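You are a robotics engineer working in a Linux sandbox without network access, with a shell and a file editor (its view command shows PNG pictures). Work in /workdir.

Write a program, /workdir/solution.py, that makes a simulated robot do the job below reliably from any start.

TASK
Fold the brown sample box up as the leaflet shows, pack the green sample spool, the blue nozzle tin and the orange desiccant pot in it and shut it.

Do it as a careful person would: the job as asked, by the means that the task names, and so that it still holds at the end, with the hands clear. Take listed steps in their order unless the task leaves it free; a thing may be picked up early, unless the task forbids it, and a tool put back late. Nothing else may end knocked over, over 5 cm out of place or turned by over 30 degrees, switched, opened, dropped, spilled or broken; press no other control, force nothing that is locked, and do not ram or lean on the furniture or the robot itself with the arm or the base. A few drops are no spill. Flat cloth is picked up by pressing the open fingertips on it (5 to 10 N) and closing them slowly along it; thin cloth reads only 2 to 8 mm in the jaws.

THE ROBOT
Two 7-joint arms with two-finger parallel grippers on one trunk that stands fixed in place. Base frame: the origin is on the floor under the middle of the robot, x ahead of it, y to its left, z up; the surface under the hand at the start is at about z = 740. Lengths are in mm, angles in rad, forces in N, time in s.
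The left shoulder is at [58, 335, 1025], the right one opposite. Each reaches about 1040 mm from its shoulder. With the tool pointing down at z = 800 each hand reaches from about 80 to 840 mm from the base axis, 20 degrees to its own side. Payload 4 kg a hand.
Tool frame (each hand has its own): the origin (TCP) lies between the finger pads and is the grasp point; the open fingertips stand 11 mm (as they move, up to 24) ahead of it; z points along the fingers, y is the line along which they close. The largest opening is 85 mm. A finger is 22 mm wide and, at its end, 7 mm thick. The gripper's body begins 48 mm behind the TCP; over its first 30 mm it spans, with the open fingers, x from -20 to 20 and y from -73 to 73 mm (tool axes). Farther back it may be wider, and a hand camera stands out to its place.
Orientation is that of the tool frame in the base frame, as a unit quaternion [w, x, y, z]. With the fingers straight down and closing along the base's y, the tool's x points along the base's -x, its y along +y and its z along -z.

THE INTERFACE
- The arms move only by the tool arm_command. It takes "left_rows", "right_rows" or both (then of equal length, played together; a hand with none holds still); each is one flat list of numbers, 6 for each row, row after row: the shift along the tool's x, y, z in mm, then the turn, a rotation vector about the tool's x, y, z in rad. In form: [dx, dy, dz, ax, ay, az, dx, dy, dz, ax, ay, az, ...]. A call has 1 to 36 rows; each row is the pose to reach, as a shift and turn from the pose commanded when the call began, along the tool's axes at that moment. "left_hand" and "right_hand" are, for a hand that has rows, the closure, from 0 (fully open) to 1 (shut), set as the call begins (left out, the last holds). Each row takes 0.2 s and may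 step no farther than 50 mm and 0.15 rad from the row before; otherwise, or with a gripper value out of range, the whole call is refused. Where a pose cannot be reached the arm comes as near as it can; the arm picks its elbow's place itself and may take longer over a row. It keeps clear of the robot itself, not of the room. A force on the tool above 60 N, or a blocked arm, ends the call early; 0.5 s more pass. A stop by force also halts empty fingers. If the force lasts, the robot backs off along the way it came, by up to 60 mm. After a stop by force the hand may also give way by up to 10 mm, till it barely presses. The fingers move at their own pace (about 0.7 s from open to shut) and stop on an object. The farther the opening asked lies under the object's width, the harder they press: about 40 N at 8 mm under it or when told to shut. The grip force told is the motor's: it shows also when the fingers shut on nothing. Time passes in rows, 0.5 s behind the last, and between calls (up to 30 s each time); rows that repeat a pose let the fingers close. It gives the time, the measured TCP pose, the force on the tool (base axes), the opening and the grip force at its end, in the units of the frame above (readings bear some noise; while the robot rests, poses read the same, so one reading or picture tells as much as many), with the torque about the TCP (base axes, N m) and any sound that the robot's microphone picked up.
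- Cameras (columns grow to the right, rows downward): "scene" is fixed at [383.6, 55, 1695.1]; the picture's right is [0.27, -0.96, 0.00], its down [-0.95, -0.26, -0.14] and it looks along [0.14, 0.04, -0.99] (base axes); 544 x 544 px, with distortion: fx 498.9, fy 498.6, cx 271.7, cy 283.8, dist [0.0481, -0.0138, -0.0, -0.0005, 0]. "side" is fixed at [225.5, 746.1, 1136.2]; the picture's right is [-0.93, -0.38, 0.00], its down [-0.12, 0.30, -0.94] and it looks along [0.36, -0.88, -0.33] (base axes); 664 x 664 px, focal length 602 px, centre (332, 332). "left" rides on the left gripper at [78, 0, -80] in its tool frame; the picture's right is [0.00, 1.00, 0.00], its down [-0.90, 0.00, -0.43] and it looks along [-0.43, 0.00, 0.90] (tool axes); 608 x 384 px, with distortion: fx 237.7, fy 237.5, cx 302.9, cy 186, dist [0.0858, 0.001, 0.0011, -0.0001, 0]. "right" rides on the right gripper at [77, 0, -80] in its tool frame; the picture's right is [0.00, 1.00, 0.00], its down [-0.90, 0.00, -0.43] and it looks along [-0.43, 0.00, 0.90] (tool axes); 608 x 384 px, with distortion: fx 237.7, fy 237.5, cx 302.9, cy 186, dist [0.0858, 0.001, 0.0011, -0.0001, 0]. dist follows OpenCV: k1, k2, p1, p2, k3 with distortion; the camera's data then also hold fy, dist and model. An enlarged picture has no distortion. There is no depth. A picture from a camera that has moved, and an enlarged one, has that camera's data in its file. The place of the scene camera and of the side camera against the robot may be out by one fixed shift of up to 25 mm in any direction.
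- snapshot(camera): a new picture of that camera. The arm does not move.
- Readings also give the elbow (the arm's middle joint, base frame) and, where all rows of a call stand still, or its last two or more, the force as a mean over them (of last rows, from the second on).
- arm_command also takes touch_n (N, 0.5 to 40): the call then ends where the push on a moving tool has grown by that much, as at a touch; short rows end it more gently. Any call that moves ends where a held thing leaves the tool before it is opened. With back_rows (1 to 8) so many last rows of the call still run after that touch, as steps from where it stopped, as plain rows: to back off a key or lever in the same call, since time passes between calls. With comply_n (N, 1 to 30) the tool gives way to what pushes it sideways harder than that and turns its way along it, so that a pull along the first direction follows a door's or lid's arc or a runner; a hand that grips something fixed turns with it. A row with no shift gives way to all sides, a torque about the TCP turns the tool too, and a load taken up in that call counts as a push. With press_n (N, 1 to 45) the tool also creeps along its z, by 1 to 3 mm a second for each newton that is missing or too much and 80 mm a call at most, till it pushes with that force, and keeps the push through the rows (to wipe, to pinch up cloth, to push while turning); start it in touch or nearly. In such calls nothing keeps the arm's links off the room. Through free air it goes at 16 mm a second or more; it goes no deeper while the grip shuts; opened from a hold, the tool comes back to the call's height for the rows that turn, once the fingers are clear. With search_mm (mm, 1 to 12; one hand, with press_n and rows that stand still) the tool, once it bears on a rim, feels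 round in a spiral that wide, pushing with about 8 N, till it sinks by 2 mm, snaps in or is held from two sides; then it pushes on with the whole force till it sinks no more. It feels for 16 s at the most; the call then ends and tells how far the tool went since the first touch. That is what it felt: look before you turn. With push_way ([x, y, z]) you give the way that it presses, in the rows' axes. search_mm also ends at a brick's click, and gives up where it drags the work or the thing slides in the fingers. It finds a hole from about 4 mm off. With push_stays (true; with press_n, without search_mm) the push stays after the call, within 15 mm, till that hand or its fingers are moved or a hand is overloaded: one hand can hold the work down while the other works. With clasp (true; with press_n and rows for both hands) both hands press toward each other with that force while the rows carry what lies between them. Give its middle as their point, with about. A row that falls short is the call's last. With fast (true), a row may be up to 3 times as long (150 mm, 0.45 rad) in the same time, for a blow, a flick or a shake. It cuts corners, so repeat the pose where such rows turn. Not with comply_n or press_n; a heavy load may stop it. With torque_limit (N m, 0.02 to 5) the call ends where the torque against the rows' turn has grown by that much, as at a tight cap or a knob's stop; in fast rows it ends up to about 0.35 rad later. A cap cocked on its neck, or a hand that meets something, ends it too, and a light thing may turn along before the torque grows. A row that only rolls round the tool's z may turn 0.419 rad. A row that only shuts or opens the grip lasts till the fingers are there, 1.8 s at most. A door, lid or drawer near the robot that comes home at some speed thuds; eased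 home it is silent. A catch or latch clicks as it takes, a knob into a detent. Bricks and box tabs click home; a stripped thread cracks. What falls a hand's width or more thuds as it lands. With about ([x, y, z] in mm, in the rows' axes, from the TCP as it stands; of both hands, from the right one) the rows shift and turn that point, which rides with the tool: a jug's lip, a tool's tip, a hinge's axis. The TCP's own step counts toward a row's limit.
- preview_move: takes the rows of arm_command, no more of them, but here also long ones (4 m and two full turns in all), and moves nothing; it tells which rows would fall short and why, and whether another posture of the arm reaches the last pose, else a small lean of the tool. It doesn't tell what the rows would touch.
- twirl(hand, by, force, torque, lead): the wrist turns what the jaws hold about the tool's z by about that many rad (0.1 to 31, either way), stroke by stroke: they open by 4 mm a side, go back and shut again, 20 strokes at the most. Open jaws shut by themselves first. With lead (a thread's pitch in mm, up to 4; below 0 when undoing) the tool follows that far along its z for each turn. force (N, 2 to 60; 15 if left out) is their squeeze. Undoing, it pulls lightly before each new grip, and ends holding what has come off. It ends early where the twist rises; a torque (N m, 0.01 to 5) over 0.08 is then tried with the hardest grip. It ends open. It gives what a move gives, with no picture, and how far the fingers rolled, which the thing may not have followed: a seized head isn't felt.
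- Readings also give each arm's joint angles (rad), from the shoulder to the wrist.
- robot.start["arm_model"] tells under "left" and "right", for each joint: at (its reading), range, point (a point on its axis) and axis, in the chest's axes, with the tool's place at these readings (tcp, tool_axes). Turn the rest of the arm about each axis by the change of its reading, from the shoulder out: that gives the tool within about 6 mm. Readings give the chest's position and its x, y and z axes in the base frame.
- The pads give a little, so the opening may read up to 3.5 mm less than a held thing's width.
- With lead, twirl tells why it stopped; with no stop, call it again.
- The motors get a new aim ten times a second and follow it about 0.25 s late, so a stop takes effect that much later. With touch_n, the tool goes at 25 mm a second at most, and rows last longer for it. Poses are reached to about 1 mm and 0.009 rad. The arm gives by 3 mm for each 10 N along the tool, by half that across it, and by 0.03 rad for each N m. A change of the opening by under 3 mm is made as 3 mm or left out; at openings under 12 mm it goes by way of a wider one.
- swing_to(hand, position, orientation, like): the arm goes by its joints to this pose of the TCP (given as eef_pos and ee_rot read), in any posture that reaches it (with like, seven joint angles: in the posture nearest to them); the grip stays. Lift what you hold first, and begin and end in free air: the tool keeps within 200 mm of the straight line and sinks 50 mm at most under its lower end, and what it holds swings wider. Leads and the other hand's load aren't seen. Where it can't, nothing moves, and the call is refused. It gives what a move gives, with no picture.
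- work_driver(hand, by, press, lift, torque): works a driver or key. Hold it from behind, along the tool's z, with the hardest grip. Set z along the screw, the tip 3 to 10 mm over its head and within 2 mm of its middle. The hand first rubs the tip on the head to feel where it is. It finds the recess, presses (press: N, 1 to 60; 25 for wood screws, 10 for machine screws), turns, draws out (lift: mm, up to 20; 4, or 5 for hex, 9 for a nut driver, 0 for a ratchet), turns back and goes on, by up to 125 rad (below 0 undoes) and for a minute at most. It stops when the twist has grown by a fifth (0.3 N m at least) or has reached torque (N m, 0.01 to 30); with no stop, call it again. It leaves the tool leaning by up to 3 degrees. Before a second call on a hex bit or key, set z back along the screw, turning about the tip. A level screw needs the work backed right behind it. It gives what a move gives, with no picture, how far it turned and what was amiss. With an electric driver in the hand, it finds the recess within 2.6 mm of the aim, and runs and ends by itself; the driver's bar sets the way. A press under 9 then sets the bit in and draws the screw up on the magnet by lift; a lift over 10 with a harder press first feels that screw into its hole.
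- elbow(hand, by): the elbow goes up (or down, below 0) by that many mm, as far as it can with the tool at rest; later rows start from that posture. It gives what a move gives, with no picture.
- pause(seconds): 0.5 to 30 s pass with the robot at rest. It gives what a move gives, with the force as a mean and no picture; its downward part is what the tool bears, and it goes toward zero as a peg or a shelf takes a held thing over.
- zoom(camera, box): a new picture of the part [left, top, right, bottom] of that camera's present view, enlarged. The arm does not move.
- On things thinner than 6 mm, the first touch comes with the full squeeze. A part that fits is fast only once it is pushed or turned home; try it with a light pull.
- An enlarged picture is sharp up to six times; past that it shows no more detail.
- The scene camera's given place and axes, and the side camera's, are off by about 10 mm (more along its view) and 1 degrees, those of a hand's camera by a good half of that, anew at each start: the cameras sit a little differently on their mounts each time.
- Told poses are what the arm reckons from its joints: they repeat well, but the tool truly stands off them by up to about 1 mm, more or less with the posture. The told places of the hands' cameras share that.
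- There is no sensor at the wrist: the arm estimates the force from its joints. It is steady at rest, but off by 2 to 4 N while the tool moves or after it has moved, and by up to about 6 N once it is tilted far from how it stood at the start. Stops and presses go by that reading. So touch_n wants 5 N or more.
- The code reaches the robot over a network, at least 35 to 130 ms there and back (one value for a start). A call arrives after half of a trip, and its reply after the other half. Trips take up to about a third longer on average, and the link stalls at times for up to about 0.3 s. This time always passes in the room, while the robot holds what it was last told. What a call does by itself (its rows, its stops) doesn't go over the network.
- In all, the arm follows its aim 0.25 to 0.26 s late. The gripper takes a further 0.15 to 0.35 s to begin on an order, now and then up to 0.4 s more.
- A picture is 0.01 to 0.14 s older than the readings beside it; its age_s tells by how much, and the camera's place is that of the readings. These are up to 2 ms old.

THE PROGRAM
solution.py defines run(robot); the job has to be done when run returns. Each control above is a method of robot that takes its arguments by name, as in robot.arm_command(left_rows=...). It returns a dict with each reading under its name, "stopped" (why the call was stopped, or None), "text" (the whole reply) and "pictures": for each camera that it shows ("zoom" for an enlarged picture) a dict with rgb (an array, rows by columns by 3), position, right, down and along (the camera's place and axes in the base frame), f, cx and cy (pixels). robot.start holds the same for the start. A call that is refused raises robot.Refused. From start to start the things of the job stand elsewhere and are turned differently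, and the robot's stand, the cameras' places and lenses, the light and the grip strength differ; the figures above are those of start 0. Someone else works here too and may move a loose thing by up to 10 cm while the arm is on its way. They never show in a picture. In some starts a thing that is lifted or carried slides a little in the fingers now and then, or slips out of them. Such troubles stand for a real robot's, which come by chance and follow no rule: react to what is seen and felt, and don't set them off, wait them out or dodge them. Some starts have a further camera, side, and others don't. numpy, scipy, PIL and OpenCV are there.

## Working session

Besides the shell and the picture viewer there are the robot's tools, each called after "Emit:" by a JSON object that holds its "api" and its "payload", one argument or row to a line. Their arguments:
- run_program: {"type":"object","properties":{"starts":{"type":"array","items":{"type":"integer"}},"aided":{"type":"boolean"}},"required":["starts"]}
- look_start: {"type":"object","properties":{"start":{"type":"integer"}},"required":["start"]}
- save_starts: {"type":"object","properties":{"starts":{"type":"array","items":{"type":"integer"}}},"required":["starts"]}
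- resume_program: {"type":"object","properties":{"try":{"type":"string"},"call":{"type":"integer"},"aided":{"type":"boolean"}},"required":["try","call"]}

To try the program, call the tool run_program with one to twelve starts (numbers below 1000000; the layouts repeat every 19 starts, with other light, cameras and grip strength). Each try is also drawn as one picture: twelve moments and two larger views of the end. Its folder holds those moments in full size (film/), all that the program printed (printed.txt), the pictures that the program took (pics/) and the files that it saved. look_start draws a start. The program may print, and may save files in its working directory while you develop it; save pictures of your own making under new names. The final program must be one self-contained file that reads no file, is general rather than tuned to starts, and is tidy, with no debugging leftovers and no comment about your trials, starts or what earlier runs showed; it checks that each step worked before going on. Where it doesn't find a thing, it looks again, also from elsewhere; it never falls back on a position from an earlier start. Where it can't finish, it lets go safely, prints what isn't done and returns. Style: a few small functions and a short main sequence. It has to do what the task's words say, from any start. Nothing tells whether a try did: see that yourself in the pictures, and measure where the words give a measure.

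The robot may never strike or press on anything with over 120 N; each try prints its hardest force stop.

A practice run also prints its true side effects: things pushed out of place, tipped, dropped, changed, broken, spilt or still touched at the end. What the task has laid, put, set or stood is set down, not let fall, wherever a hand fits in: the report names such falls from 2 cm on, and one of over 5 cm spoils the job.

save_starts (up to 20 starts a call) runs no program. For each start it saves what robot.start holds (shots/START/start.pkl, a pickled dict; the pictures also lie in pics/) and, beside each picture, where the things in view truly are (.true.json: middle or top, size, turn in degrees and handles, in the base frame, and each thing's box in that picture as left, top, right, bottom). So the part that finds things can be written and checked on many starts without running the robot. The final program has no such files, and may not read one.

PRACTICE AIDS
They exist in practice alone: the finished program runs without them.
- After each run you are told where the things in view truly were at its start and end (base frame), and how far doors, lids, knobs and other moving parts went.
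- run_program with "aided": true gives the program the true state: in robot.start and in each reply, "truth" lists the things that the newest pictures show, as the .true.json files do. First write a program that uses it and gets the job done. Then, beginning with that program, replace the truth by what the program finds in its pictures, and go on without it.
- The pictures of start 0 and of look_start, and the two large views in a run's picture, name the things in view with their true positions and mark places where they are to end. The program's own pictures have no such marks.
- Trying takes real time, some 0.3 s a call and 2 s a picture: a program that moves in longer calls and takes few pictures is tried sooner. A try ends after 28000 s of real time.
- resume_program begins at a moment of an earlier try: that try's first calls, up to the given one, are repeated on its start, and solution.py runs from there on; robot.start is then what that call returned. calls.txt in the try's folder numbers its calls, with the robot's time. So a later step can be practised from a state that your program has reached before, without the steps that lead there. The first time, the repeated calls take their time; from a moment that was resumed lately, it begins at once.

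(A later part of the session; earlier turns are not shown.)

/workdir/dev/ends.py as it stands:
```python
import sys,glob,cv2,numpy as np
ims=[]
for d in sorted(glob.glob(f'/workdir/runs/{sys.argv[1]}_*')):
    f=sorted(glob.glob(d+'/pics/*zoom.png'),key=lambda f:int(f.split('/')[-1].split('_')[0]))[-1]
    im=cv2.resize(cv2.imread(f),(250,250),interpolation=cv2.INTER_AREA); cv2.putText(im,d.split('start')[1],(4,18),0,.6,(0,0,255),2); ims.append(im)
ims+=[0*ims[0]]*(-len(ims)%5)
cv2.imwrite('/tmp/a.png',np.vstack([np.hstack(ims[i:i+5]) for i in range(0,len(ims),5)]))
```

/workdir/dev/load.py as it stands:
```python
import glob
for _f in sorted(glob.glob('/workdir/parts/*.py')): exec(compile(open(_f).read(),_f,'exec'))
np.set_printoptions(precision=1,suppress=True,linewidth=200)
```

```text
truly, at the end (base frame, mm): brown sample box middle [488.0, -45.0, 741.0], turned 0.0 degrees; green sample spool middle [442.0, -35.0, 755.0], turned 59.0 degrees; brown sample box inside top [488.0, -43.0, 743.0], turned 0.0 degrees; blue nozzle tin middle [541.0, -39.0, 753.0], turned 90.0 degrees; orange desiccant pot middle [498.0, -23.0, 757.0], turned 177.0 degrees; yellow cloth middle [562.0, 529.0, 758.0], its own corners [[491.0, 600.0, 743.0], [561.0, 522.0, 743.0], [687.0, 484.0, 743.0], [494.0, 516.0, 743.0]], 25% lying open; brown sample box left front ear middle [423.0, -111.0, 762.0], turned to 89.5 degrees (shut 90.0, open 0.0); brown sample box wall top middle [489.0, -111.0, 782.0], turned to 92.4 degrees (shut 90.0, open 0.0); brown sample box front wall middle [489.0, -114.0, 762.0], turned to 89.3 degrees (shut 90.0, open 0.0); brown sample box inner wall middle [489.0, -107.0, 762.0], turned to 86.6 degrees (shut 90.0, open 0.0); brown sample box lid flap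 middle [489.0, -103.0, 763.0], turned to 85.2 degrees (shut 90.0, open 0.0); brown sample box right front ear middle [555.0, -110.0, 762.0], turned to 89.5 degrees (shut 90.0, open 0.0); brown sample box left side middle [397.0, -46.0, 762.0], turned to 89.9 degrees (shut 90.0, open 0.0); brown sample box left lid wing middle [401.0, -41.0, 766.0], turned to 88.6 degrees (shut 90.0, open 0.0); brown sample box lid middle [488.0, -38.0, 781.0], turned to 94.2 degrees (shut 90.0, open 0.0); brown sample box left back ear middle [420.0, 21.0, 762.0], turned to 89.3 degrees (shut 90.0, open 0.0)
truly, parts that move: brown sample box left lid wing turns from 90 (shut) to 0 (open) degrees: 0 at the start, -0.1 to 158.4 on the way, 88.6 at the end; brown sample box left back ear turns from 90 (shut) to 0 (open) degrees: 0 at the start, -66.3 to 148.3 on the way, 89.3 at the end; brown sample box left side turns from 90 (shut) to 0 (open) degrees: 0 at the start, 0 to 156.8 on the way, 89.9 at the end; brown sample box right side turns from 90 (shut) to 0 (open) degrees: 0 at the start, 0 to 153 on the way, 90.1 at the end; brown sample box lid turns from 90 (shut) to 0 (open) degrees: -0 at the start, -8.1 to 94.2 on the way, 94.2 at the end; brown sample box back wall turns from 90 (shut) to 0 (open) degrees: -0 at the start, -0.3 to 90.7 on the way, 87 at the end; brown sample box right front ear turns from 90 (shut) to 0 (open) degrees: -0 at the start, -53.4 to 145.7 on the way, 89.5 at the end; brown sample box lid flap turns from 90 (shut) to 0 (open) degrees: 0 at the start, 0 to 103 on the way, 85.2 at the end
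Pack: the green sample spool has been moved
The box is folded, packed and shut.

start 134: the program ran to its end; ended at 660 s after 323 calls; force stops 0; side effects: none; picture: runs/155_start134/film.png
truly, at the start (base frame, mm): brown sample box middle [498.0, 44.0, 741.0], turned -94.0 degrees; green sample spool middle [534.0, 223.0, 752.0], turned 136.0 degrees; brown sample box inside top [499.0, 44.0, 743.0], turned -94.0 degrees; blue nozzle tin middle [514.0, -197.0, 750.0], turned -149.0 degrees; orange desiccant pot middle [360.0, -187.0, 754.0], turned -66.0 degrees; brown sample box left side middle [506.0, 156.0, 741.0], turned to 0.0 degrees (shut 90.0, open 0.0); brown sample box left back ear middle [595.0, 149.0, 741.0], turned to 0.0 degrees (shut 90.0, open 0.0); brown sample box left front ear middle [415.0, 163.0, 741.0], turned to -0.0 degrees (shut 90.0, open 0.0); brown sample box back wall middle [587.0, 37.0, 741.0], turned to -0.0 degrees (shut 90.0, open 0.0); brown sample box front wall middle [408.0, 51.0, 741.0], turned to -0.0 degrees (shut 90.0, open 0.0); brown sample box left lid wing middle [682.0, 133.0, 741.0], turned to 0.0 degrees (shut 90.0, open 0.0); brown sample box wall top middle [384.0, 53.0, 741.0], turned to -0.0 degrees (shut 90.0, open 0.0); brown sample box inner wall middle [361.0, 55.0, 741.0], turned to 0.0 degrees (shut 90.0, open 0.0); brown sample box lid middle [672.0, 31.0, 741.0], turned to -0.0 degrees (shut 90.0, open 0.0); brown sample box right side middle [489.0, -68.0, 741.0], turned to 0.0 degrees (shut 90.0, open 0.0); brown sample box right back ear middle [578.0, -74.0, 741.0], turned to 0.0 degrees (shut 90.0, open 0.0)
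truly, at the end (base frame, mm): brown sample box middle [488.0, -41.0, 741.0], turned 0.0 degrees; green sample spool middle [444.0, -30.0, 755.0], turned -134.0 degrees; brown sample box inside top [488.0, -39.0, 743.0], turned 0.0 degrees; blue nozzle tin middle [543.0, -35.0, 753.0], turned -89.0 degrees; orange desiccant pot middle [498.0, -20.0, 757.0], turned 23.0 degrees; yellow cloth middle [562.0, 529.0, 758.0], its own corners [[491.0, 600.0, 743.0], [561.0, 522.0, 743.0], [687.0, 484.0, 743.0], [494.0, 516.0, 743.0]], 25% lying open; brown sample box left front ear middle [423.0, -107.0, 762.0], turned to 89.5 degrees (shut 90.0, open 0.0); brown sample box wall top middle [489.0, -107.0, 782.0], turned to 91.8 degrees (shut 90.0, open 0.0); planet carrier middle [619.0, -546.0, 758.0], turned -81.0 degrees; brown sample box front wall middle [489.0, -110.0, 762.0], turned to 89.3 degrees (shut 90.0, open 0.0); brown sample box inner wall middle [489.0, -103.0, 762.0], turned to 87.3 degrees (shut 90.0, open 0.0); brown sample box lid flap middle [489.0, -99.0, 763.0], turned to 85.0 degrees (shut 90.0, open 0.0); ring gear middle [579.0, -672.0, 754.0], turned -108.0 degrees; brown sample box right front ear middle [554.0, -107.0, 762.0], turned to 89.5 degrees (shut 90.0, open 0.0); brown sample box left side middle [397.0, -41.0, 762.0], turned to 89.9 degrees (shut 90.0, open 0.0); brown sample box left lid wing middle [401.0, -36.0, 766.0], turned to 89.8 degrees (shut 90.0, open 0.0)
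truly, parts that move: brown sample box left side turns from 90 (shut) to 0 (open) degrees: 0 at the start, -0.1 to 153 on the way, 89.9 at the end; brown sample box left back ear turns from 90 (shut) to 0 (open) degrees: 0 at the start, -53.6 to 145.5 on the way, 89.3 at the end; brown sample box left front ear turns from 90 (shut) to 0 (open) degrees: -0 at the start, -53.6 to 143.1 on the way, 89.5 at the end; brown sample box back wall turns from 90 (shut) to 0 (open) degrees: -0 at the start, -0.3 to 90.7 on the way, 87 at the end; brown sample box front wall turns from 90 (shut) to 0 (open) degrees: -0 at the start, -0.2 to 90.7 on the way, 89.3 at the end; brown sample box left lid wing turns from 90 (shut) to 0 (open) degrees: 0 at the start, -0.1 to 156.6 on the way, 89.8 at the end; brown sample box wall top turns from 90 (shut) to 0 (open) degrees: -0 at the start, -0.2 to 97.6 on the way, 91.8 at the end; brown sample box inner wall turns from 90 (shut) to 0 (open) degrees: 0 at the start, -0.1 to 102.8 on the way, 87.3 at the end
The box is folded, packed and shut.
```

```bash
cd /workdir && python3 dev/ends.py 155 && ls runs | tail -15 && grep -n -i click runs/155_start130/calls.txt | head -20; cmp solution.py backup/solution_16b.py && echo same
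```

```text
154_start120
154_start121
154_start122
155_start123
155_start124
155_start125
155_start126
155_start127
155_start128
155_start129
155_start130
155_start131
155_start132
155_start133
155_start134
same
```

View /tmp/a.png

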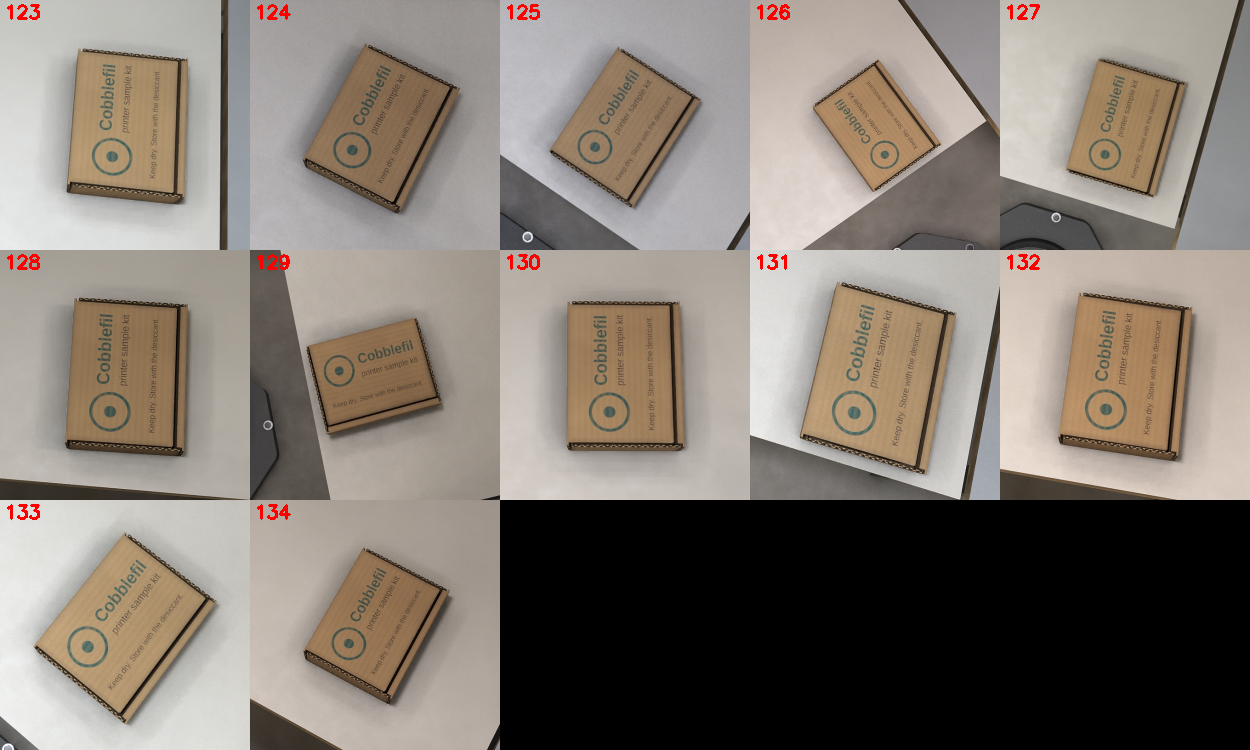

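```bash
cd /workdir && ls runs/155_start130 runs/155_start130/film; cat runs/155_start130/printed.txt; head -5 runs/155_start130/calls.txt; wc -l runs/155_start130/calls.txt
```

```text
runs/155_start130:
calls.txt
film
film.png
pics
printed.txt
solution.py

runs/155_start130/film:
00_0s.png
01_53s.png
02_97s.png
03_166s.png
04_246s.png
05_345s.png
06_408s.png
07_445s.png
08_503s.png
09_600s.png
10_657s.png
11_696s.png
The box is folded, packed and shut.
1 2.6 s arm_command
2 4.8 s arm_command
3 4.9 s snapshot
4 6.2 s zoom
5 8.4 s arm_command
342 runs/155_start130/calls.txt
```

```bash
cd /workdir && grep -n "^class \|^def " parts/d_steps.py parts/e_main.py parts/b_arms.py && awk '/^class Lock/,/^class [A-KM-Z]/' parts/d_steps.py
```

```text
parts/d_steps.py:8:def chain_end(lengths, bends, short=0.):
parts/d_steps.py:16:def push(slope, along, across):
parts/d_steps.py:21:def holder_options(box, spots):
parts/d_steps.py:28:class Team:
parts/d_steps.py:91:def at_crease(crease, choice, place, force=(0, 0), tilt=0.):
parts/d_steps.py:99:class Fold(Team):
parts/d_steps.py:167:class Side(Fold):
parts/d_steps.py:176:class Ears(Team):
parts/d_steps.py:213:class Front(Fold):
parts/d_steps.py:227:def drawback(opening):
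parts/d_steps.py:232:def straddling(crease, choice, place, opening, lean):
parts/d_steps.py:239:class Lock(Team):
parts/d_steps.py:295:class Wing(Fold):
parts/d_steps.py:304:class Flap(Fold):
parts/d_steps.py:315:class Back(Team):
parts/d_steps.py:348:class Shut(Team):
parts/e_main.py:3:class Solo:
parts/e_main.py:18:def grasp(frame, width, tall, heading, lean):
parts/e_main.py:25:def walls(box):
parts/e_main.py:35:def carry_ways(scene, name, width):
parts/e_main.py:52:class Pack(Solo):
parts/e_main.py:122:class Stand(Pack):
parts/e_main.py:143:class Slide(Solo):
parts/e_main.py:174:class Seat(Solo):
parts/e_main.py:193:def route(box, x, y, yaw):
parts/e_main.py:200:def blank_routes(scene):
parts/e_main.py:209:def tray_routes(scene):
parts/e_main.py:217:def make_room(scene, steps, routes):
parts/e_main.py:243:def attempt(scene, step):
parts/e_main.py:260:def work_through(scene, steps, routes):
parts/e_main.py:276:def pack(scene, name):
parts/e_main.py:291:def shortfall(scene):
parts/e_main.py:299:def run(robot):
parts/b_arms.py:17:def outreach(hand, poses):
parts/b_arms.py:22:def twist(hand, poses):
parts/b_arms.py:27:def unwound(hand, path):
parts/b_arms.py:34:def arm_balls(hand, poses, opening=0.):
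parts/b_arms.py:51:def gap(balls, others, radii):
parts/b_arms.py:58:def compliance(hand, pose):
parts/b_arms.py:66:def pressing(hand, pose, force):
parts/b_arms.py:71:def parked(hand, pose):
parts/b_arms.py:76:def way_in(hand, pose, height=TRAVEL):
parts/b_arms.py:80:class Arms:
parts/b_arms.py:188:def strain(hand, path, obstacles):
parts/b_arms.py:203:def ranked(options, obstacles, flops, height=TRAVEL):
parts/b_arms.py:218:def best_pair(workers, holders, mismatch, refused):
class Lock(Team):
    """One hand rolls the inner wall over the ears and pinches it; the other then presses its tabs home."""
    height, openings, bends = 110., (44, 0), {'front wall': 90, 'wall top': 84, 'inner wall': 96}
    # Bends of the three creases and the hand's lean, for each opening of the jaws.
    stages = [[((30, 24, 7), 10), ((49, 24, 7), 14), ((70, 30, 15), 20), ((86, 30, 18), 25), ((86, 36, 30), 25),
               ((87, 45, 45), 25)],
              [((90, 55, 55), 25)], [((90, 65, 63), 22)], [((90, 74, 68), 12)], [((90, 82, 71), 2)]]

    def __init__(self, scene):
        self.crease = scene.box.part(0, -69, -90)
        options = [(0., choice, [self.rolling(choice, *shape)[0] for stage in self.stages for shape in stage])
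                   for choice in itertools.product((-35, 35), (-90, 90), (0, -10, 10))]
        holds = holder_options(scene.box, [[(x / 2, 45, FLOOR), (x, -64, 44)] for x in (-72, 72)])
        # A fingertip that leans outward would bear on the wall itself, and not drive the tabs down.
        super().__init__(scene, options, [hold for hold in holds if hold[2][0][4:] @ unit(self.crease.yaw) < 1])

    def rolling(self, choice, bends, lean):
        """The pose, force and opening that hold the panels in this shape."""
        place = chain_end(Front.lengths, bends, 8) + 7 * np.clip((180 - lean - sum(bends)) / 15, 0, 1) * unit(-lean)
        opening = 44 if sum(bends) < 180 else (1.5 - place[0]) / cos(lean)
        return straddling(self.crease, choice, place, opening, lean), [0, 0, 3 * min(0, cos(sum(bends)))], opening

    def pinch(self, opening, pull=0.):
        """Moves the jaws on the doubled wall, low down, while the hand pulls it outward."""
        width = self.arms.opening(self.hand)
        pose = straddling(self.crease, self.choice, np.array([1.5 - width, 6]), width, 0)
        self.stroke([(pose, spin([pull, 0, 0], self.crease.yaw))] * 4, opening)

    def work(self):
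        self.arms.clicks = 0
        for stage in self.stages:
            steps = [self.rolling(self.choice, *shape) for shape in stage]
            self.stroke([step[:2] for step in steps + steps[-1:] * 2], steps[-1][2])
        self.pinch(29)
        for _ in range(8):
            self.pinch(0, 14)
            if self.arms.opening(self.hand) < 12.5:
                break
            self.pinch(self.arms.opening(self.hand) + 4, 14)
        self.pinch(0)
        floor, self.spot = self.spot, self.later[0]
        self.arms.move({self.holder: [floor, raised(floor, 62), raised(self.spot, 62), self.spot, self.holding()]})
        for self.weight in (30, 36, 42, 48):
            self.pinch(15)
            if self.arms.clicks >= 2:
                return
            self.pinch(0)
        self.pinch(70)
        raise Trouble('the tabs do not click')

    def done(self):
        return self.arms.clicks >= 2 or super().done()


# ---------------------------------------------------------------- folding the lid

class Wing(Fold):
```

```bash
cd /workdir && cat parts/e_main.py
```

```text
# ---------------------------------------------------------------- moving things

class Solo:
    """A step for one hand.  Making it plans it."""
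    bends = {}

    def __init__(self, scene, options, but=None):
        self.scene, self.arms = scene, scene.arms
        plan = next(filter(scene.allows, ranked(options, scene.obstacles(but), scene.flops)[:80]), None)
        if not plan:
            raise Trouble('no hand can get there')
        self.cost, self.hand, self.choice, self.path = plan[:4]

    def end(self):
        self.arms.park(self.hand)


def grasp(frame, width, tall, heading, lean):
    """The pose of jaws that hold an item, so wide and so tall, that stands in this frame."""
    up = 5 + FINGER * abs(sin(lean)) - drawback(width)
    aside = (up - tall / 2) * np.tan(np.radians(lean))
    return frame.pose([*aside * unit(heading), up], heading, lean * unit(heading))


def walls(box):
    """Small balls that cover the tray's walls."""
    corners = [(44, 69), (91.5, 66), (91.5, -66), (-91.5, -66), (-91.5, 66), (-44, 69)]
    rim = refine(np.pad(corners, [(0, 0), (0, 4)]), 8)[:, :3]
    return [[*box.world(point + [0, 0, z]), 3] for point in rim for z in (10, 25, 40)]


LOW, HIGH = 49, 64      # lifts of an item: beside the walls, and over them with room for it to slide in the fingers


def carry_ways(scene, name, width):
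    """Ways to carry an item that is held by this width: what speaks against each, its lift and its points in the box.

    The best leads round the tray and in at its open back, for what falls on a wall tips over.
    An oblong item that can only be had by its sides is set down behind the tray, to be taken anew.
    """
    size, place = ITEMS[name][:2]
    x, y, _ = scene.box.local(scene.items[name].origin)
    if width != size[0]:
        return [(40, HIGH, [(0, 115)])]
    if scene.packed(name):
        return [(0, LOW, [place])]
    gate, side = np.clip(place[0], -8, 8), np.copysign(135, x)
    corners = [(side, y)] * int(y < 0 and abs(x) < 135) + [(side, 115)] * int(y < 100)
    return [(7, HIGH, [place]), (0, LOW, corners + [(gate, 115), (gate, 25), place])]


class Pack(Solo):
    """Picks an item up and sets it down at its place in the tray."""
    form = None

    def __init__(self, scene, name, steady):
        self.name, self.item, self.steady, self.form = name, scene.items[name], steady, self.form or ITEMS[name]
        self.slack = 12 if scene.packed(name) else 22
        self.around = np.array(scene.balls(set(scene.items) - {name}) + walls(scene.box))
        super().__init__(scene, list(self.options(scene)), name)
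        self.width = self.choice

    def squeeze(self, pose, width):
        """What speaks against having the open hand at this pose; infinite where it doesn't fit in."""
        balls = arm_balls('left', np.array([pose, raised(pose, 30)]), width + self.slack)
        room = gap(balls, self.around[:, :3], self.around[:, 3])
        return max(0, 8 - room) * 2 if room > -4 else np.inf

    def options(self, scene):
        size = self.form.size
        for heading, lean in itertools.product(range(0, 360, 15 if size[0] == size[1] else 90), (0, -12, 12, -24, 24)):
            width = size[heading % 180 == 0]
            pick = grasp(self.item, width, size[2], heading, lean)
            squeeze = self.squeeze(pick, width)
            for (cost, lift, points), turn in itertools.product(carry_ways(scene, self.name, width), (0, 180)):
                put = grasp(scene.box.part(*points[-1], turn - heading), width, size[2], heading, lean)
                put[2:4] = put[2] + 3, pick[3] + wrap(put[3] - pick[3])
                carry = np.linspace(raised(pick, pick[2] + lift), raised(put, pick[2] + lift), len(points) + 1)
                carry[1:-1, :2] = scene.box.world(np.pad(points, [(0, 0), (0, 1)]))[:-1, :2]
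                yield cost + abs(put[3] - pick[3]) / 90 + squeeze, width, [pick, *carry, put]

    def begin(self):
        """Hovers over the item and makes sure of it with the hand's camera; steady, it has been seen there twice."""
        self.arms.enter(self.hand, self.path[0], self.width + self.slack)
        self.arms.move({self.hand: [self.path[1]] * 2})
        item = find_item(self.scene.view(self.hand), self.form, self.form.near, self.item.origin, 26)
        shift = (item or self.item).origin - self.item.origin
        agreed = item and np.linalg.norm(shift) < 11
        if not (agreed or self.steady):
            raise Trouble(f'the {self.name} has been moved')
        self.path[:2, :3] += shift / 2 if agreed else shift

    def holds(self):
        return abs(self.arms.opening(self.hand) - self.width + 1) < 4

    def work(self):
        pick, up, *way, put = self.path
        self.scene.stowed.discard(self.name)
        self.arms.move({self.hand: [up, pick]})
        self.arms.grip(self.hand, self.width - 6)
        if not self.holds():
            raise Trouble(f'the {self.name} is not in the fingers')
        self.arms.move({self.hand: [up, *way]}, step=30, carrying=True)
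        self.scene.confirm()
        self.arms.move({self.hand: [raised(put, put[2] + 8), put]}, step=30, carrying=True)
        if self.width == self.form.size[0]:
            self.scene.stowed.add(self.name)

    def end(self):
        """Lets go; an item that is still up in the fingers goes back to where it stood first."""
        pick, put, aim = self.path[0], self.path[-1], self.arms.aim[self.hand]
        if aim[2] > put[2] + 4 and self.holds():
            with contextlib.suppress(Trouble):
                self.arms.move({self.hand: [raised(aim, pick[2] + HIGH), raised(pick, pick[2] + HIGH), pick]}, step=30)
        self.arms.grip(self.hand, max(self.width + 12, self.arms.opening(self.hand)))
        super().end()

    def done(self):
        return self.scene.placed(self.name)


class Stand(Pack):
    """Takes the lying pot across its middle, and tilts it onto its foot on the flat lid, to be taken anew."""
    form = LYING_POT
    leans = (30, -60), (15, -60), (0, -60), (-24, -24)      # at pick and put; the last only fetches a far pot

    def options(self, scene):
        def jaws(frame, height, lean):
            x, z = [7, height] - 9 * unit(90 - lean)
            return frame.pose([x, 0, z], 0, (lean, 0))

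        for (first, last), turn in itertools.product(self.leans, range(0, 360, 30)):
            pick, tilt = jaws(self.item, 19, first), first - last
            put = jaws(scene.box.part(0, 150, turn), 4 + 18 * sin(tilt) + 17 * cos(tilt), last)
            put[3] = pick[3] + wrap(put[3] - pick[3])
            cost = self.squeeze(pick, 35) + self.squeeze(put, 35) + (90 - tilt) / 2
            yield cost, 35, [pick, raised(pick, pick[2] + HIGH), raised(put, put[2] + HIGH), put]

    def holds(self):
        return 24 < self.arms.opening(self.hand) < 46


class Slide(Solo):
    """Slides the box through these frames: the tray by its front wall, the flat blank under the fingertips."""

    def __init__(self, scene, frames):
        self.goal, self.tray = frames[-1], scene.bends.get('inner wall', 0) > 70
        if self.tray:
            options = [(0., None, [frame.pose([0, -65.6, 15], heading) for frame in frames]) for heading in (0, 180)]
        else:
            options = holder_options(scene.box, [[scene.box.local(frame.world([0, 35, FLOOR])) for frame in frames]])
        super().__init__(scene, options)

    def begin(self):
        self.arms.enter(self.hand, self.path[0], 30 * self.tray)
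        self.arms.move({self.hand: [raised(self.path[0], 60)]})
        self.scene.confirm()

    def work(self):
        self.arms.move({self.hand: [raised(self.path[0], 12), self.path[0]]})
        self.arms.grip(self.hand, 0)
        self.scene.box = self.goal
        path = [pressing(self.hand, pose, [0, 0, 0 if self.tray else -15]) for pose in self.path]
        self.arms.move({self.hand: path + [self.path[-1]]}, step=20, carrying=True)

    def end(self):
        self.arms.grip(self.hand, 30 * self.tray)
        super().end()

    def done(self):
        return self.scene.box.near(self.goal, 30)


class Seat(Solo):
    """Presses the front of the tucked lid down until it lies level."""
    level = False

    def __init__(self, scene):
        super().__init__(scene, holder_options(scene.box, [(0, -30, BACK + 3)]))

    def begin(self):
        self.arms.enter(self.hand, self.path[0])
        self.scene.confirm(20)

    def work(self):
        self.arms.move({self.hand: [pressing(self.hand, self.path[0], [0, 0, -3])] * 3}, step=15)
        self.level = self.arms.pose(self.hand)[2] < self.path[0][2] + 3

    def done(self):
        return self.level and not self.scene.in_sight


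def route(box, x, y, yaw):
    """Frames that lead from the box's to this one, turning about the middle of the open box."""
    start, goal = box.part(0, 100, 0), Frame(x, y, box.yaw + wrap(yaw - box.yaw)).part(0, 100, 0)
    way = np.linspace([*start.origin[:2], start.yaw], [*goal.origin[:2], goal.yaw], 16)
    return [Frame(*values).part(0, -100, 0) for values in way]


def blank_routes(scene):
    """Ways to drag the blank a little, each with what speaks against it."""
    for shift in itertools.product(range(-180, 61, 20), range(-120, 121, 30)):
        x, y = scene.box.origin[:2] + shift
        if x > scene.top[0, 0] + 95:
            cost = 10 * any(shift) + np.hypot(*shift) / 12 + np.hypot(x - 480, y) / 15
            yield cost, route(scene.box, x, y, scene.box.yaw)


def tray_routes(scene):
    """Ways to turn the tray so that its lid lies to the left, where both hands reach all of it."""
    front, back = scene.top[:, 0]
    for x, y, yaw in itertools.product(front + np.arange(80, 300, 25), range(-140, 61, 25), (-12, 0)):
        overhangs = x < front + 100
        yield np.hypot(x - min(490, back - 270), y + 30) / 10 + 10 * overhangs, route(scene.box, x, y, yaw)


def make_room(scene, steps, routes):
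    """Slides the box, if that helps, to where these steps are easiest."""
    trial, rated = copy.copy(scene), []
    trial.arms = None
    for cost, frames in sorted(routes(scene), key=lambda option: option[0]):
        if len(rated) < 4 and scene.passable(frames):
            trial.box = frames[-1]
            trial.items = {name: frame for name, frame in scene.items.items() if not scene.packed(name)}
            try:
                cost += Slide(scene, frames).cost / 2 + sum(kind(trial, *details).cost for kind, *details in steps)
                rated.append((cost, frames))
            except Trouble:
                pass
    if not rated:
        raise Trouble('there is no place where the hands can do that')
    frames = min(rated, key=lambda option: option[0])[1]
    if not frames[-1].near(scene.box, 1):
        attempt(scene, Slide(scene, frames))


# ---------------------------------------------------------------- the job

TRAY = [(Side, 'left'), (Side, 'right'), (Ears, 'left'), (Ears, 'right'), (Front,), (Lock,)]
LID = [(Wing, 'left'), (Wing, 'right'), (Flap,), (Back,), (Shut,), (Seat,)]


def attempt(scene, step):
    """Does a step, clears the hands and looks whether it has worked."""
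    try:
        step.begin()
        step.work()
    except Trouble as trouble:
        print(f'{type(step).__name__}: {trouble}')
    with contextlib.suppress(Trouble):
        step.end()
    scene.arms.park(*HANDS)
    scene.look(step.bends)
    if step.done():
        scene.bends.update(step.bends)
        return True
    scene.flops[step.hand].append(step.path[0])


def work_through(scene, steps, routes):
    """Does these steps in their order, with the box where there is room for them."""
    make_room(scene, steps, routes)
    for index, (kind, *details) in enumerate(steps):
        for _ in range(6):
            try:
                step = kind(scene, *details)
            except Trouble:
                make_room(scene, steps[index:], routes)
                continue
            if attempt(scene, step):
                break
        else:
            raise Trouble(f'the step "{" ".join([*details, kind.__name__.lower()])}" keeps failing')


def pack(scene, name):
    """Packs an item; if it comes to lie off its place, it is set right as far as the fingers fit in."""
    seen = []
    try:
        while not scene.placed(name):
            if len(seen) == 8:
                raise Trouble(f'the {name} does not get to its place')
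            seen.append(scene.items.get(name) or scene.search(name))
            kind = Stand if isinstance(seen[-1], Lying) else Pack
            attempt(scene, kind(scene, name, any(seen[-1].near(frame, 4) for frame in seen[:-1])))
    except Trouble:
        if not scene.packed(name):
            raise


def shortfall(scene):
    """What is not done."""
    done = {'folding the tray': scene.bends.get('inner wall', 0) > 78,
            **{f'packing the {name}': scene.packed(name) for name in ITEMS},
            'shutting the lid': scene.bends.get('lid', 0) > 78}
    return ', '.join(part for part in done if not done[part]) or 'pressing the lid home'


def run(robot):
    arms = Arms(robot)
    scene = Scene(arms)
    try:
        arms.park(*HANDS)
        scene.survey()
        work_through(scene, TRAY, blank_routes)
        for name in (SPOOL, TIN, POT):
            pack(scene, name)
        work_through(scene, LID, tray_routes)
        print('The box is folded, packed and shut.')
    except (Trouble, robot.Refused) as trouble:
        with contextlib.suppress(Trouble):
            arms.park(*HANDS)
        print(f'Stopped, as {trouble}. Not done: {shortfall(scene)}.')
```

```bash
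cd /workdir && ls runs | grep -E "^(148|152|153)_" ; cat dev/traced.sh; sed -n 1,200p dev/tracer.py; ls runs/148_start206; grep -n -i -E "lock|click|slide" runs/148_start206/log.txt | cut -c1-260 | head -40
```

```text
148_start200
148_start201
148_start202
148_start203
148_start204
148_start205
148_start206
148_start207
148_start208
148_start209
152_start200
152_start201
152_start204
152_start206
152_start208
152_start209
153_start210
153_start211
153_start212
153_start213
#!/bin/bash
printf "import sys; sys.path.insert(0,'/workdir/dev')\nfrom tracer import traced as run\n" > /workdir/solution.py
"""Runs the real program with logging against the truth (when aided)."""
import load
from exp import *
import time,traceback,json
N=[0]; LAST={}
def tb():
    b=TRUE.get('brown sample box'); return b and Frame(*b['centre'][:2],b['yaw'])
NAMES={'lid flap':'flap','left lid wing':'left wing','right lid wing':'right wing'}
def true_bends(): return {NAMES.get(n,n):t['now'] for n,t in TRUE.items() if 'now' in t}
class Robot:
    def __init__(s,r): s.r=r; s.start=r.start; s.Refused=r.Refused; take(r.start); s.clock=0; s.n=0
    def __getattr__(s,name):
        def f(**k):
            r=getattr(s.r,name)(**k); s.n+=1; LAST['new']=take(r) if name in('snapshot','zoom') else {}; s.clock=r.get('clock',s.clock)
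            if name in('snapshot','zoom'): c='zoom' if name=='zoom' else k['camera']; LAST[c]=r['pictures'][c]; LAST[c+'_new']=LAST['new']
            if name=='preview_move' and 'short by' in r['text']: LAST['fails']=LAST.get('fails',0)+1; print(s.n,re.findall('.*short by.*',r['text'])[0][:200],file=open('previews.txt','a'))
            if name=='swing_to': log(f'   ! #{s.n} swing',k['hand'],np.array(r[k['hand']+'_joint angles']),f't{s.clock:.0f}')
            for hd in HANDS:
                J=r.get(hd+'_joint angles')
                if J is not None:
                    if (J[1]<0)!=LAST.get(hd+'flip',False): log(f'   ! #{s.n} {hd} j2 now {J[1]:.2f}',np.array(J),r[hd+'_eef_pos'],r[hd+'_elbow'])
                    LAST[hd+'flip']=J[1]<0
                    if name=='arm_command': print(s.n,hd,*J,*r[hd+'_eef_pos'],*r[hd+'_ee_rot'],*r[hd+'_elbow'],file=open('joints.txt','a'))
            h=re.findall('heard:.*',r['text'])
            if r.get('stopped') or h or ('short by' in r['text'] and name!='preview_move'): log(f"   t{s.clock:.0f} #{s.n}",(r.get('stopped') or '')[:70],*h,*[x[:120] for x in re.findall('.*short by.*',r['text'])])
            return r
        return f
def pack(p): return {**p,'rgb':cv2.imencode('.png',p['rgb'])[1]}
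def state(S): return dict(box=np.r_[S.box.origin[:2],S.box.yaw],bends=dict(S.bends),top=S.top,stowed=set(S.stowed),items={n:np.r_[f.origin[:2],f.yaw] for n,f in S.items.items()},lenses={c:(l.error.copy(),l.white) for c,l in S.lenses.items()},aim={h:a.copy() for h,a in S.arms.aim.items()})
def install():
    look=Scene.look
    def look2(S,aims={}):
        before=state(S); t=time.time()
        try: look(S,aims)
        finally:
            R=S.arms.robot; T=tb(); B=true_bends(); new=set(LAST.get('scene_new',{}))|set(LAST.get('zoom_new',{})); new={NAMES.get(n,n) for n in new}
            pickle.dump(dict(before=before,after=state(S),aims=aims,wide=pack(LAST['scene']),close=pack(LAST.get('zoom',LAST['scene'])),true=dict(TRUE),new=new),open(f'look{R.n:03d}.pkl','wb'))
            d=lambda f,g:np.r_[g.local(f.origin)[:2],wrap(f.yaw-g.yaw)]
            msg=f'  look t{R.clock:.0f} #{R.n} box {np.r_[S.box.origin[:2],S.box.yaw]}'
            if T: msg+=f' err {d(S.box,T)} '+' '.join(f"{short(n)}={B[n]:.0f}"+(f'~{S.bends[n]:.0f}' if n in aims else '') for n in B if n in aims or (abs(B[n])>1.5 and abs(B[n]-LAST.get('B',{}).get(n,0))>4))
            else: msg+=' '+' '.join(f'{short(n)}~{S.bends[n]:.0f}' for n in aims)
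            LAST['B']=B
            for n in ITEMS:
                f=S.items.get(n); t=TRUE.get(n)
                if not f: msg+=f' NO {n[-4:]}'
                elif t and np.linalg.norm(f.origin[:2]-t['centre'][:2])>5: msg+=f" {n[-4:]} off {f.origin[:2]-t['centre'][:2]}"
                if t and t.get('tilt',0)>10: msg+=f" {n[-4:]} tilt {t['tilt']} yaw {t['yaw']}"
                if isinstance(f,Lying): msg+=f' LYING {wrap(f.yaw):.0f}'
            log(msg)
    Scene.look=look2
    att=load.attempt
    def att2(S,step):
        log(type(step).__name__,getattr(step,'name',''),step.hand,f'{step.cost:.0f}',f"previews refused {LAST.pop('fails',0)}",step.choice if step.choice is not None else '',*(['room',LAST['room'][0],'hold',S.box.local(step.spot[:3])[:2].round(),step.spot[3:].round()] if isinstance(step,Team) else []))
        ok=att(S,step)
        if not ok: log('  NOT DONE')
        if isinstance(step,Pack) and tb() and step.name in TRUE: log('   at',tb().local(np.array(TRUE[step.name]['centre'])-[0,0,740]))
        if isinstance(step,(Shut,Seat)) and tb(): log('   END',' '.join(f"{short(n)}={t['now']:.0f}"+(f"@{t['centre'][2]-740:.0f}" if short(n) in('flap','lid') else '') for n,t in TRUE.items() if 'now' in t and short(n) in ('flap','lid','bw','top','iw','LLW','RLW')))
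        return ok
    load.attempt=att2
    fi=load.find_item
    def fi2(view,item,lk,middle,stray):
        f=fi(view,item,lk,middle,stray)
        if stray<30:
            n=([n for n in ITEMS if ITEMS[n] is item]+[POT])[0]; t=TRUE.get(n)
            view.known=0*view.known; log('   hover',round(match(view,lk,[item.shape],f.origin if f else middle,2 if f else 14,[f.yaw if f else 0])[1],2),f and (f.origin[:2]-middle[:2]),t and f and f.origin[:2]-t['centre'][:2])
        return f
    load.find_item=fi2
    bp=load.best_pair
    def bp2(*a):
        r=bp(*a); LAST['room']=r[2] and (round(gap(r[1].balls,arm_balls(r[2].hand,r[2].path),RADII)),); return r
    load.best_pair=bp2
    load.print=lambda *a:log('  !',*a)
    fe=Fold.feel_edge
    def fe2(F,force):
        if force>BEAR: log('   slip -> again with',force)
        fe(F,force); A=F.arms; p=A.pose(F.hand); LAST['z']=round(p[2]-at_crease(F.crease,F.choice,(F.length,0))[0][2],1)
        if LAST.get('zlog',1): log('   edge z',LAST['z'],'give',spin(A.give(F.hand),-F.crease.yaw),'over' if p[0]<F.scene.top[0,0] else 'on')
    Fold.feel_edge=fe2
    cf=Arms.can_follow
def traced(robot):
    install()
    try: load.run(Robot(robot))
    except Exception: log(traceback.format_exc())
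def restore(robot,run,n):
    """The scene as it was after look n of that run."""
    install(); d=pickle.load(open(glob.glob(f'/workdir/runs/{run}*/look{n:03d}.pkl')[0],'rb'))['after']
    robot.start=dict(robot.pause(seconds=0.5)); R=Robot(robot); R.n=n+1; A=Arms(R); A.aim=d['aim']; S=Scene(A)
    S.box=Frame(*d['box']); S.bends=d['bends']; S.top=d['top']; S.stowed=d.get('stowed',set()); S.items={n:Frame(*v) for n,v in d['items'].items()}
    for c,(e,w) in d['lenses'].items(): S.lenses[c].error,S.lenses[c].white=e,w
    return S

def spyglass(S,names,point=(0,-66,30),size=120,cam='side'):
    """Logs true bends after every stroke."""
    R=S.arms.robot; stroke=Team.stroke
    def lk(tag=''):
        new=view(R.r,S.box.world(point),size,cam); B=true_bends(); R.n+=1
        log(f'    t{R.clock:.0f}',tag,' '.join(f"{short(n)}={B[n]:.0f}"+('' if n in {NAMES.get(k,k) for k in new} else '?') for n in names if n in B),*[f'{h[0]} {spin(S.arms.give(h),-S.box.yaw)} w{S.arms.opening(h):.1f}/{S.arms.reading[h+"_gripper_force"]:.0f}N' for h in HANDS if S.arms.opening(h)>2 or not getattr(S,'brief',0)])
    def st(T,*a,**k): stroke(T,*a,**k); lk()
    Team.stroke=st; return lk
calls.txt
film
film.png
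joints.txt
log.txt
look022.pkl
look058.pkl
look074.pkl
look096.pkl
look115.pkl
look134.pkl
look158.pkl
look183.pkl
look197.pkl
look210.pkl
look223.pkl
look238.pkl
look267.pkl
look289.pkl
look313.pkl
look334.pkl
look353.pkl
look360.pkl
pics
printed.txt
solution.py
24:Lock  right 20 previews refused 0 (-35, -90, -10) room 34 hold [36. 45.] [70.  3.  9.]
26:   t364 #176  heard: click, click
40:Slide  right 3 previews refused 0 
```

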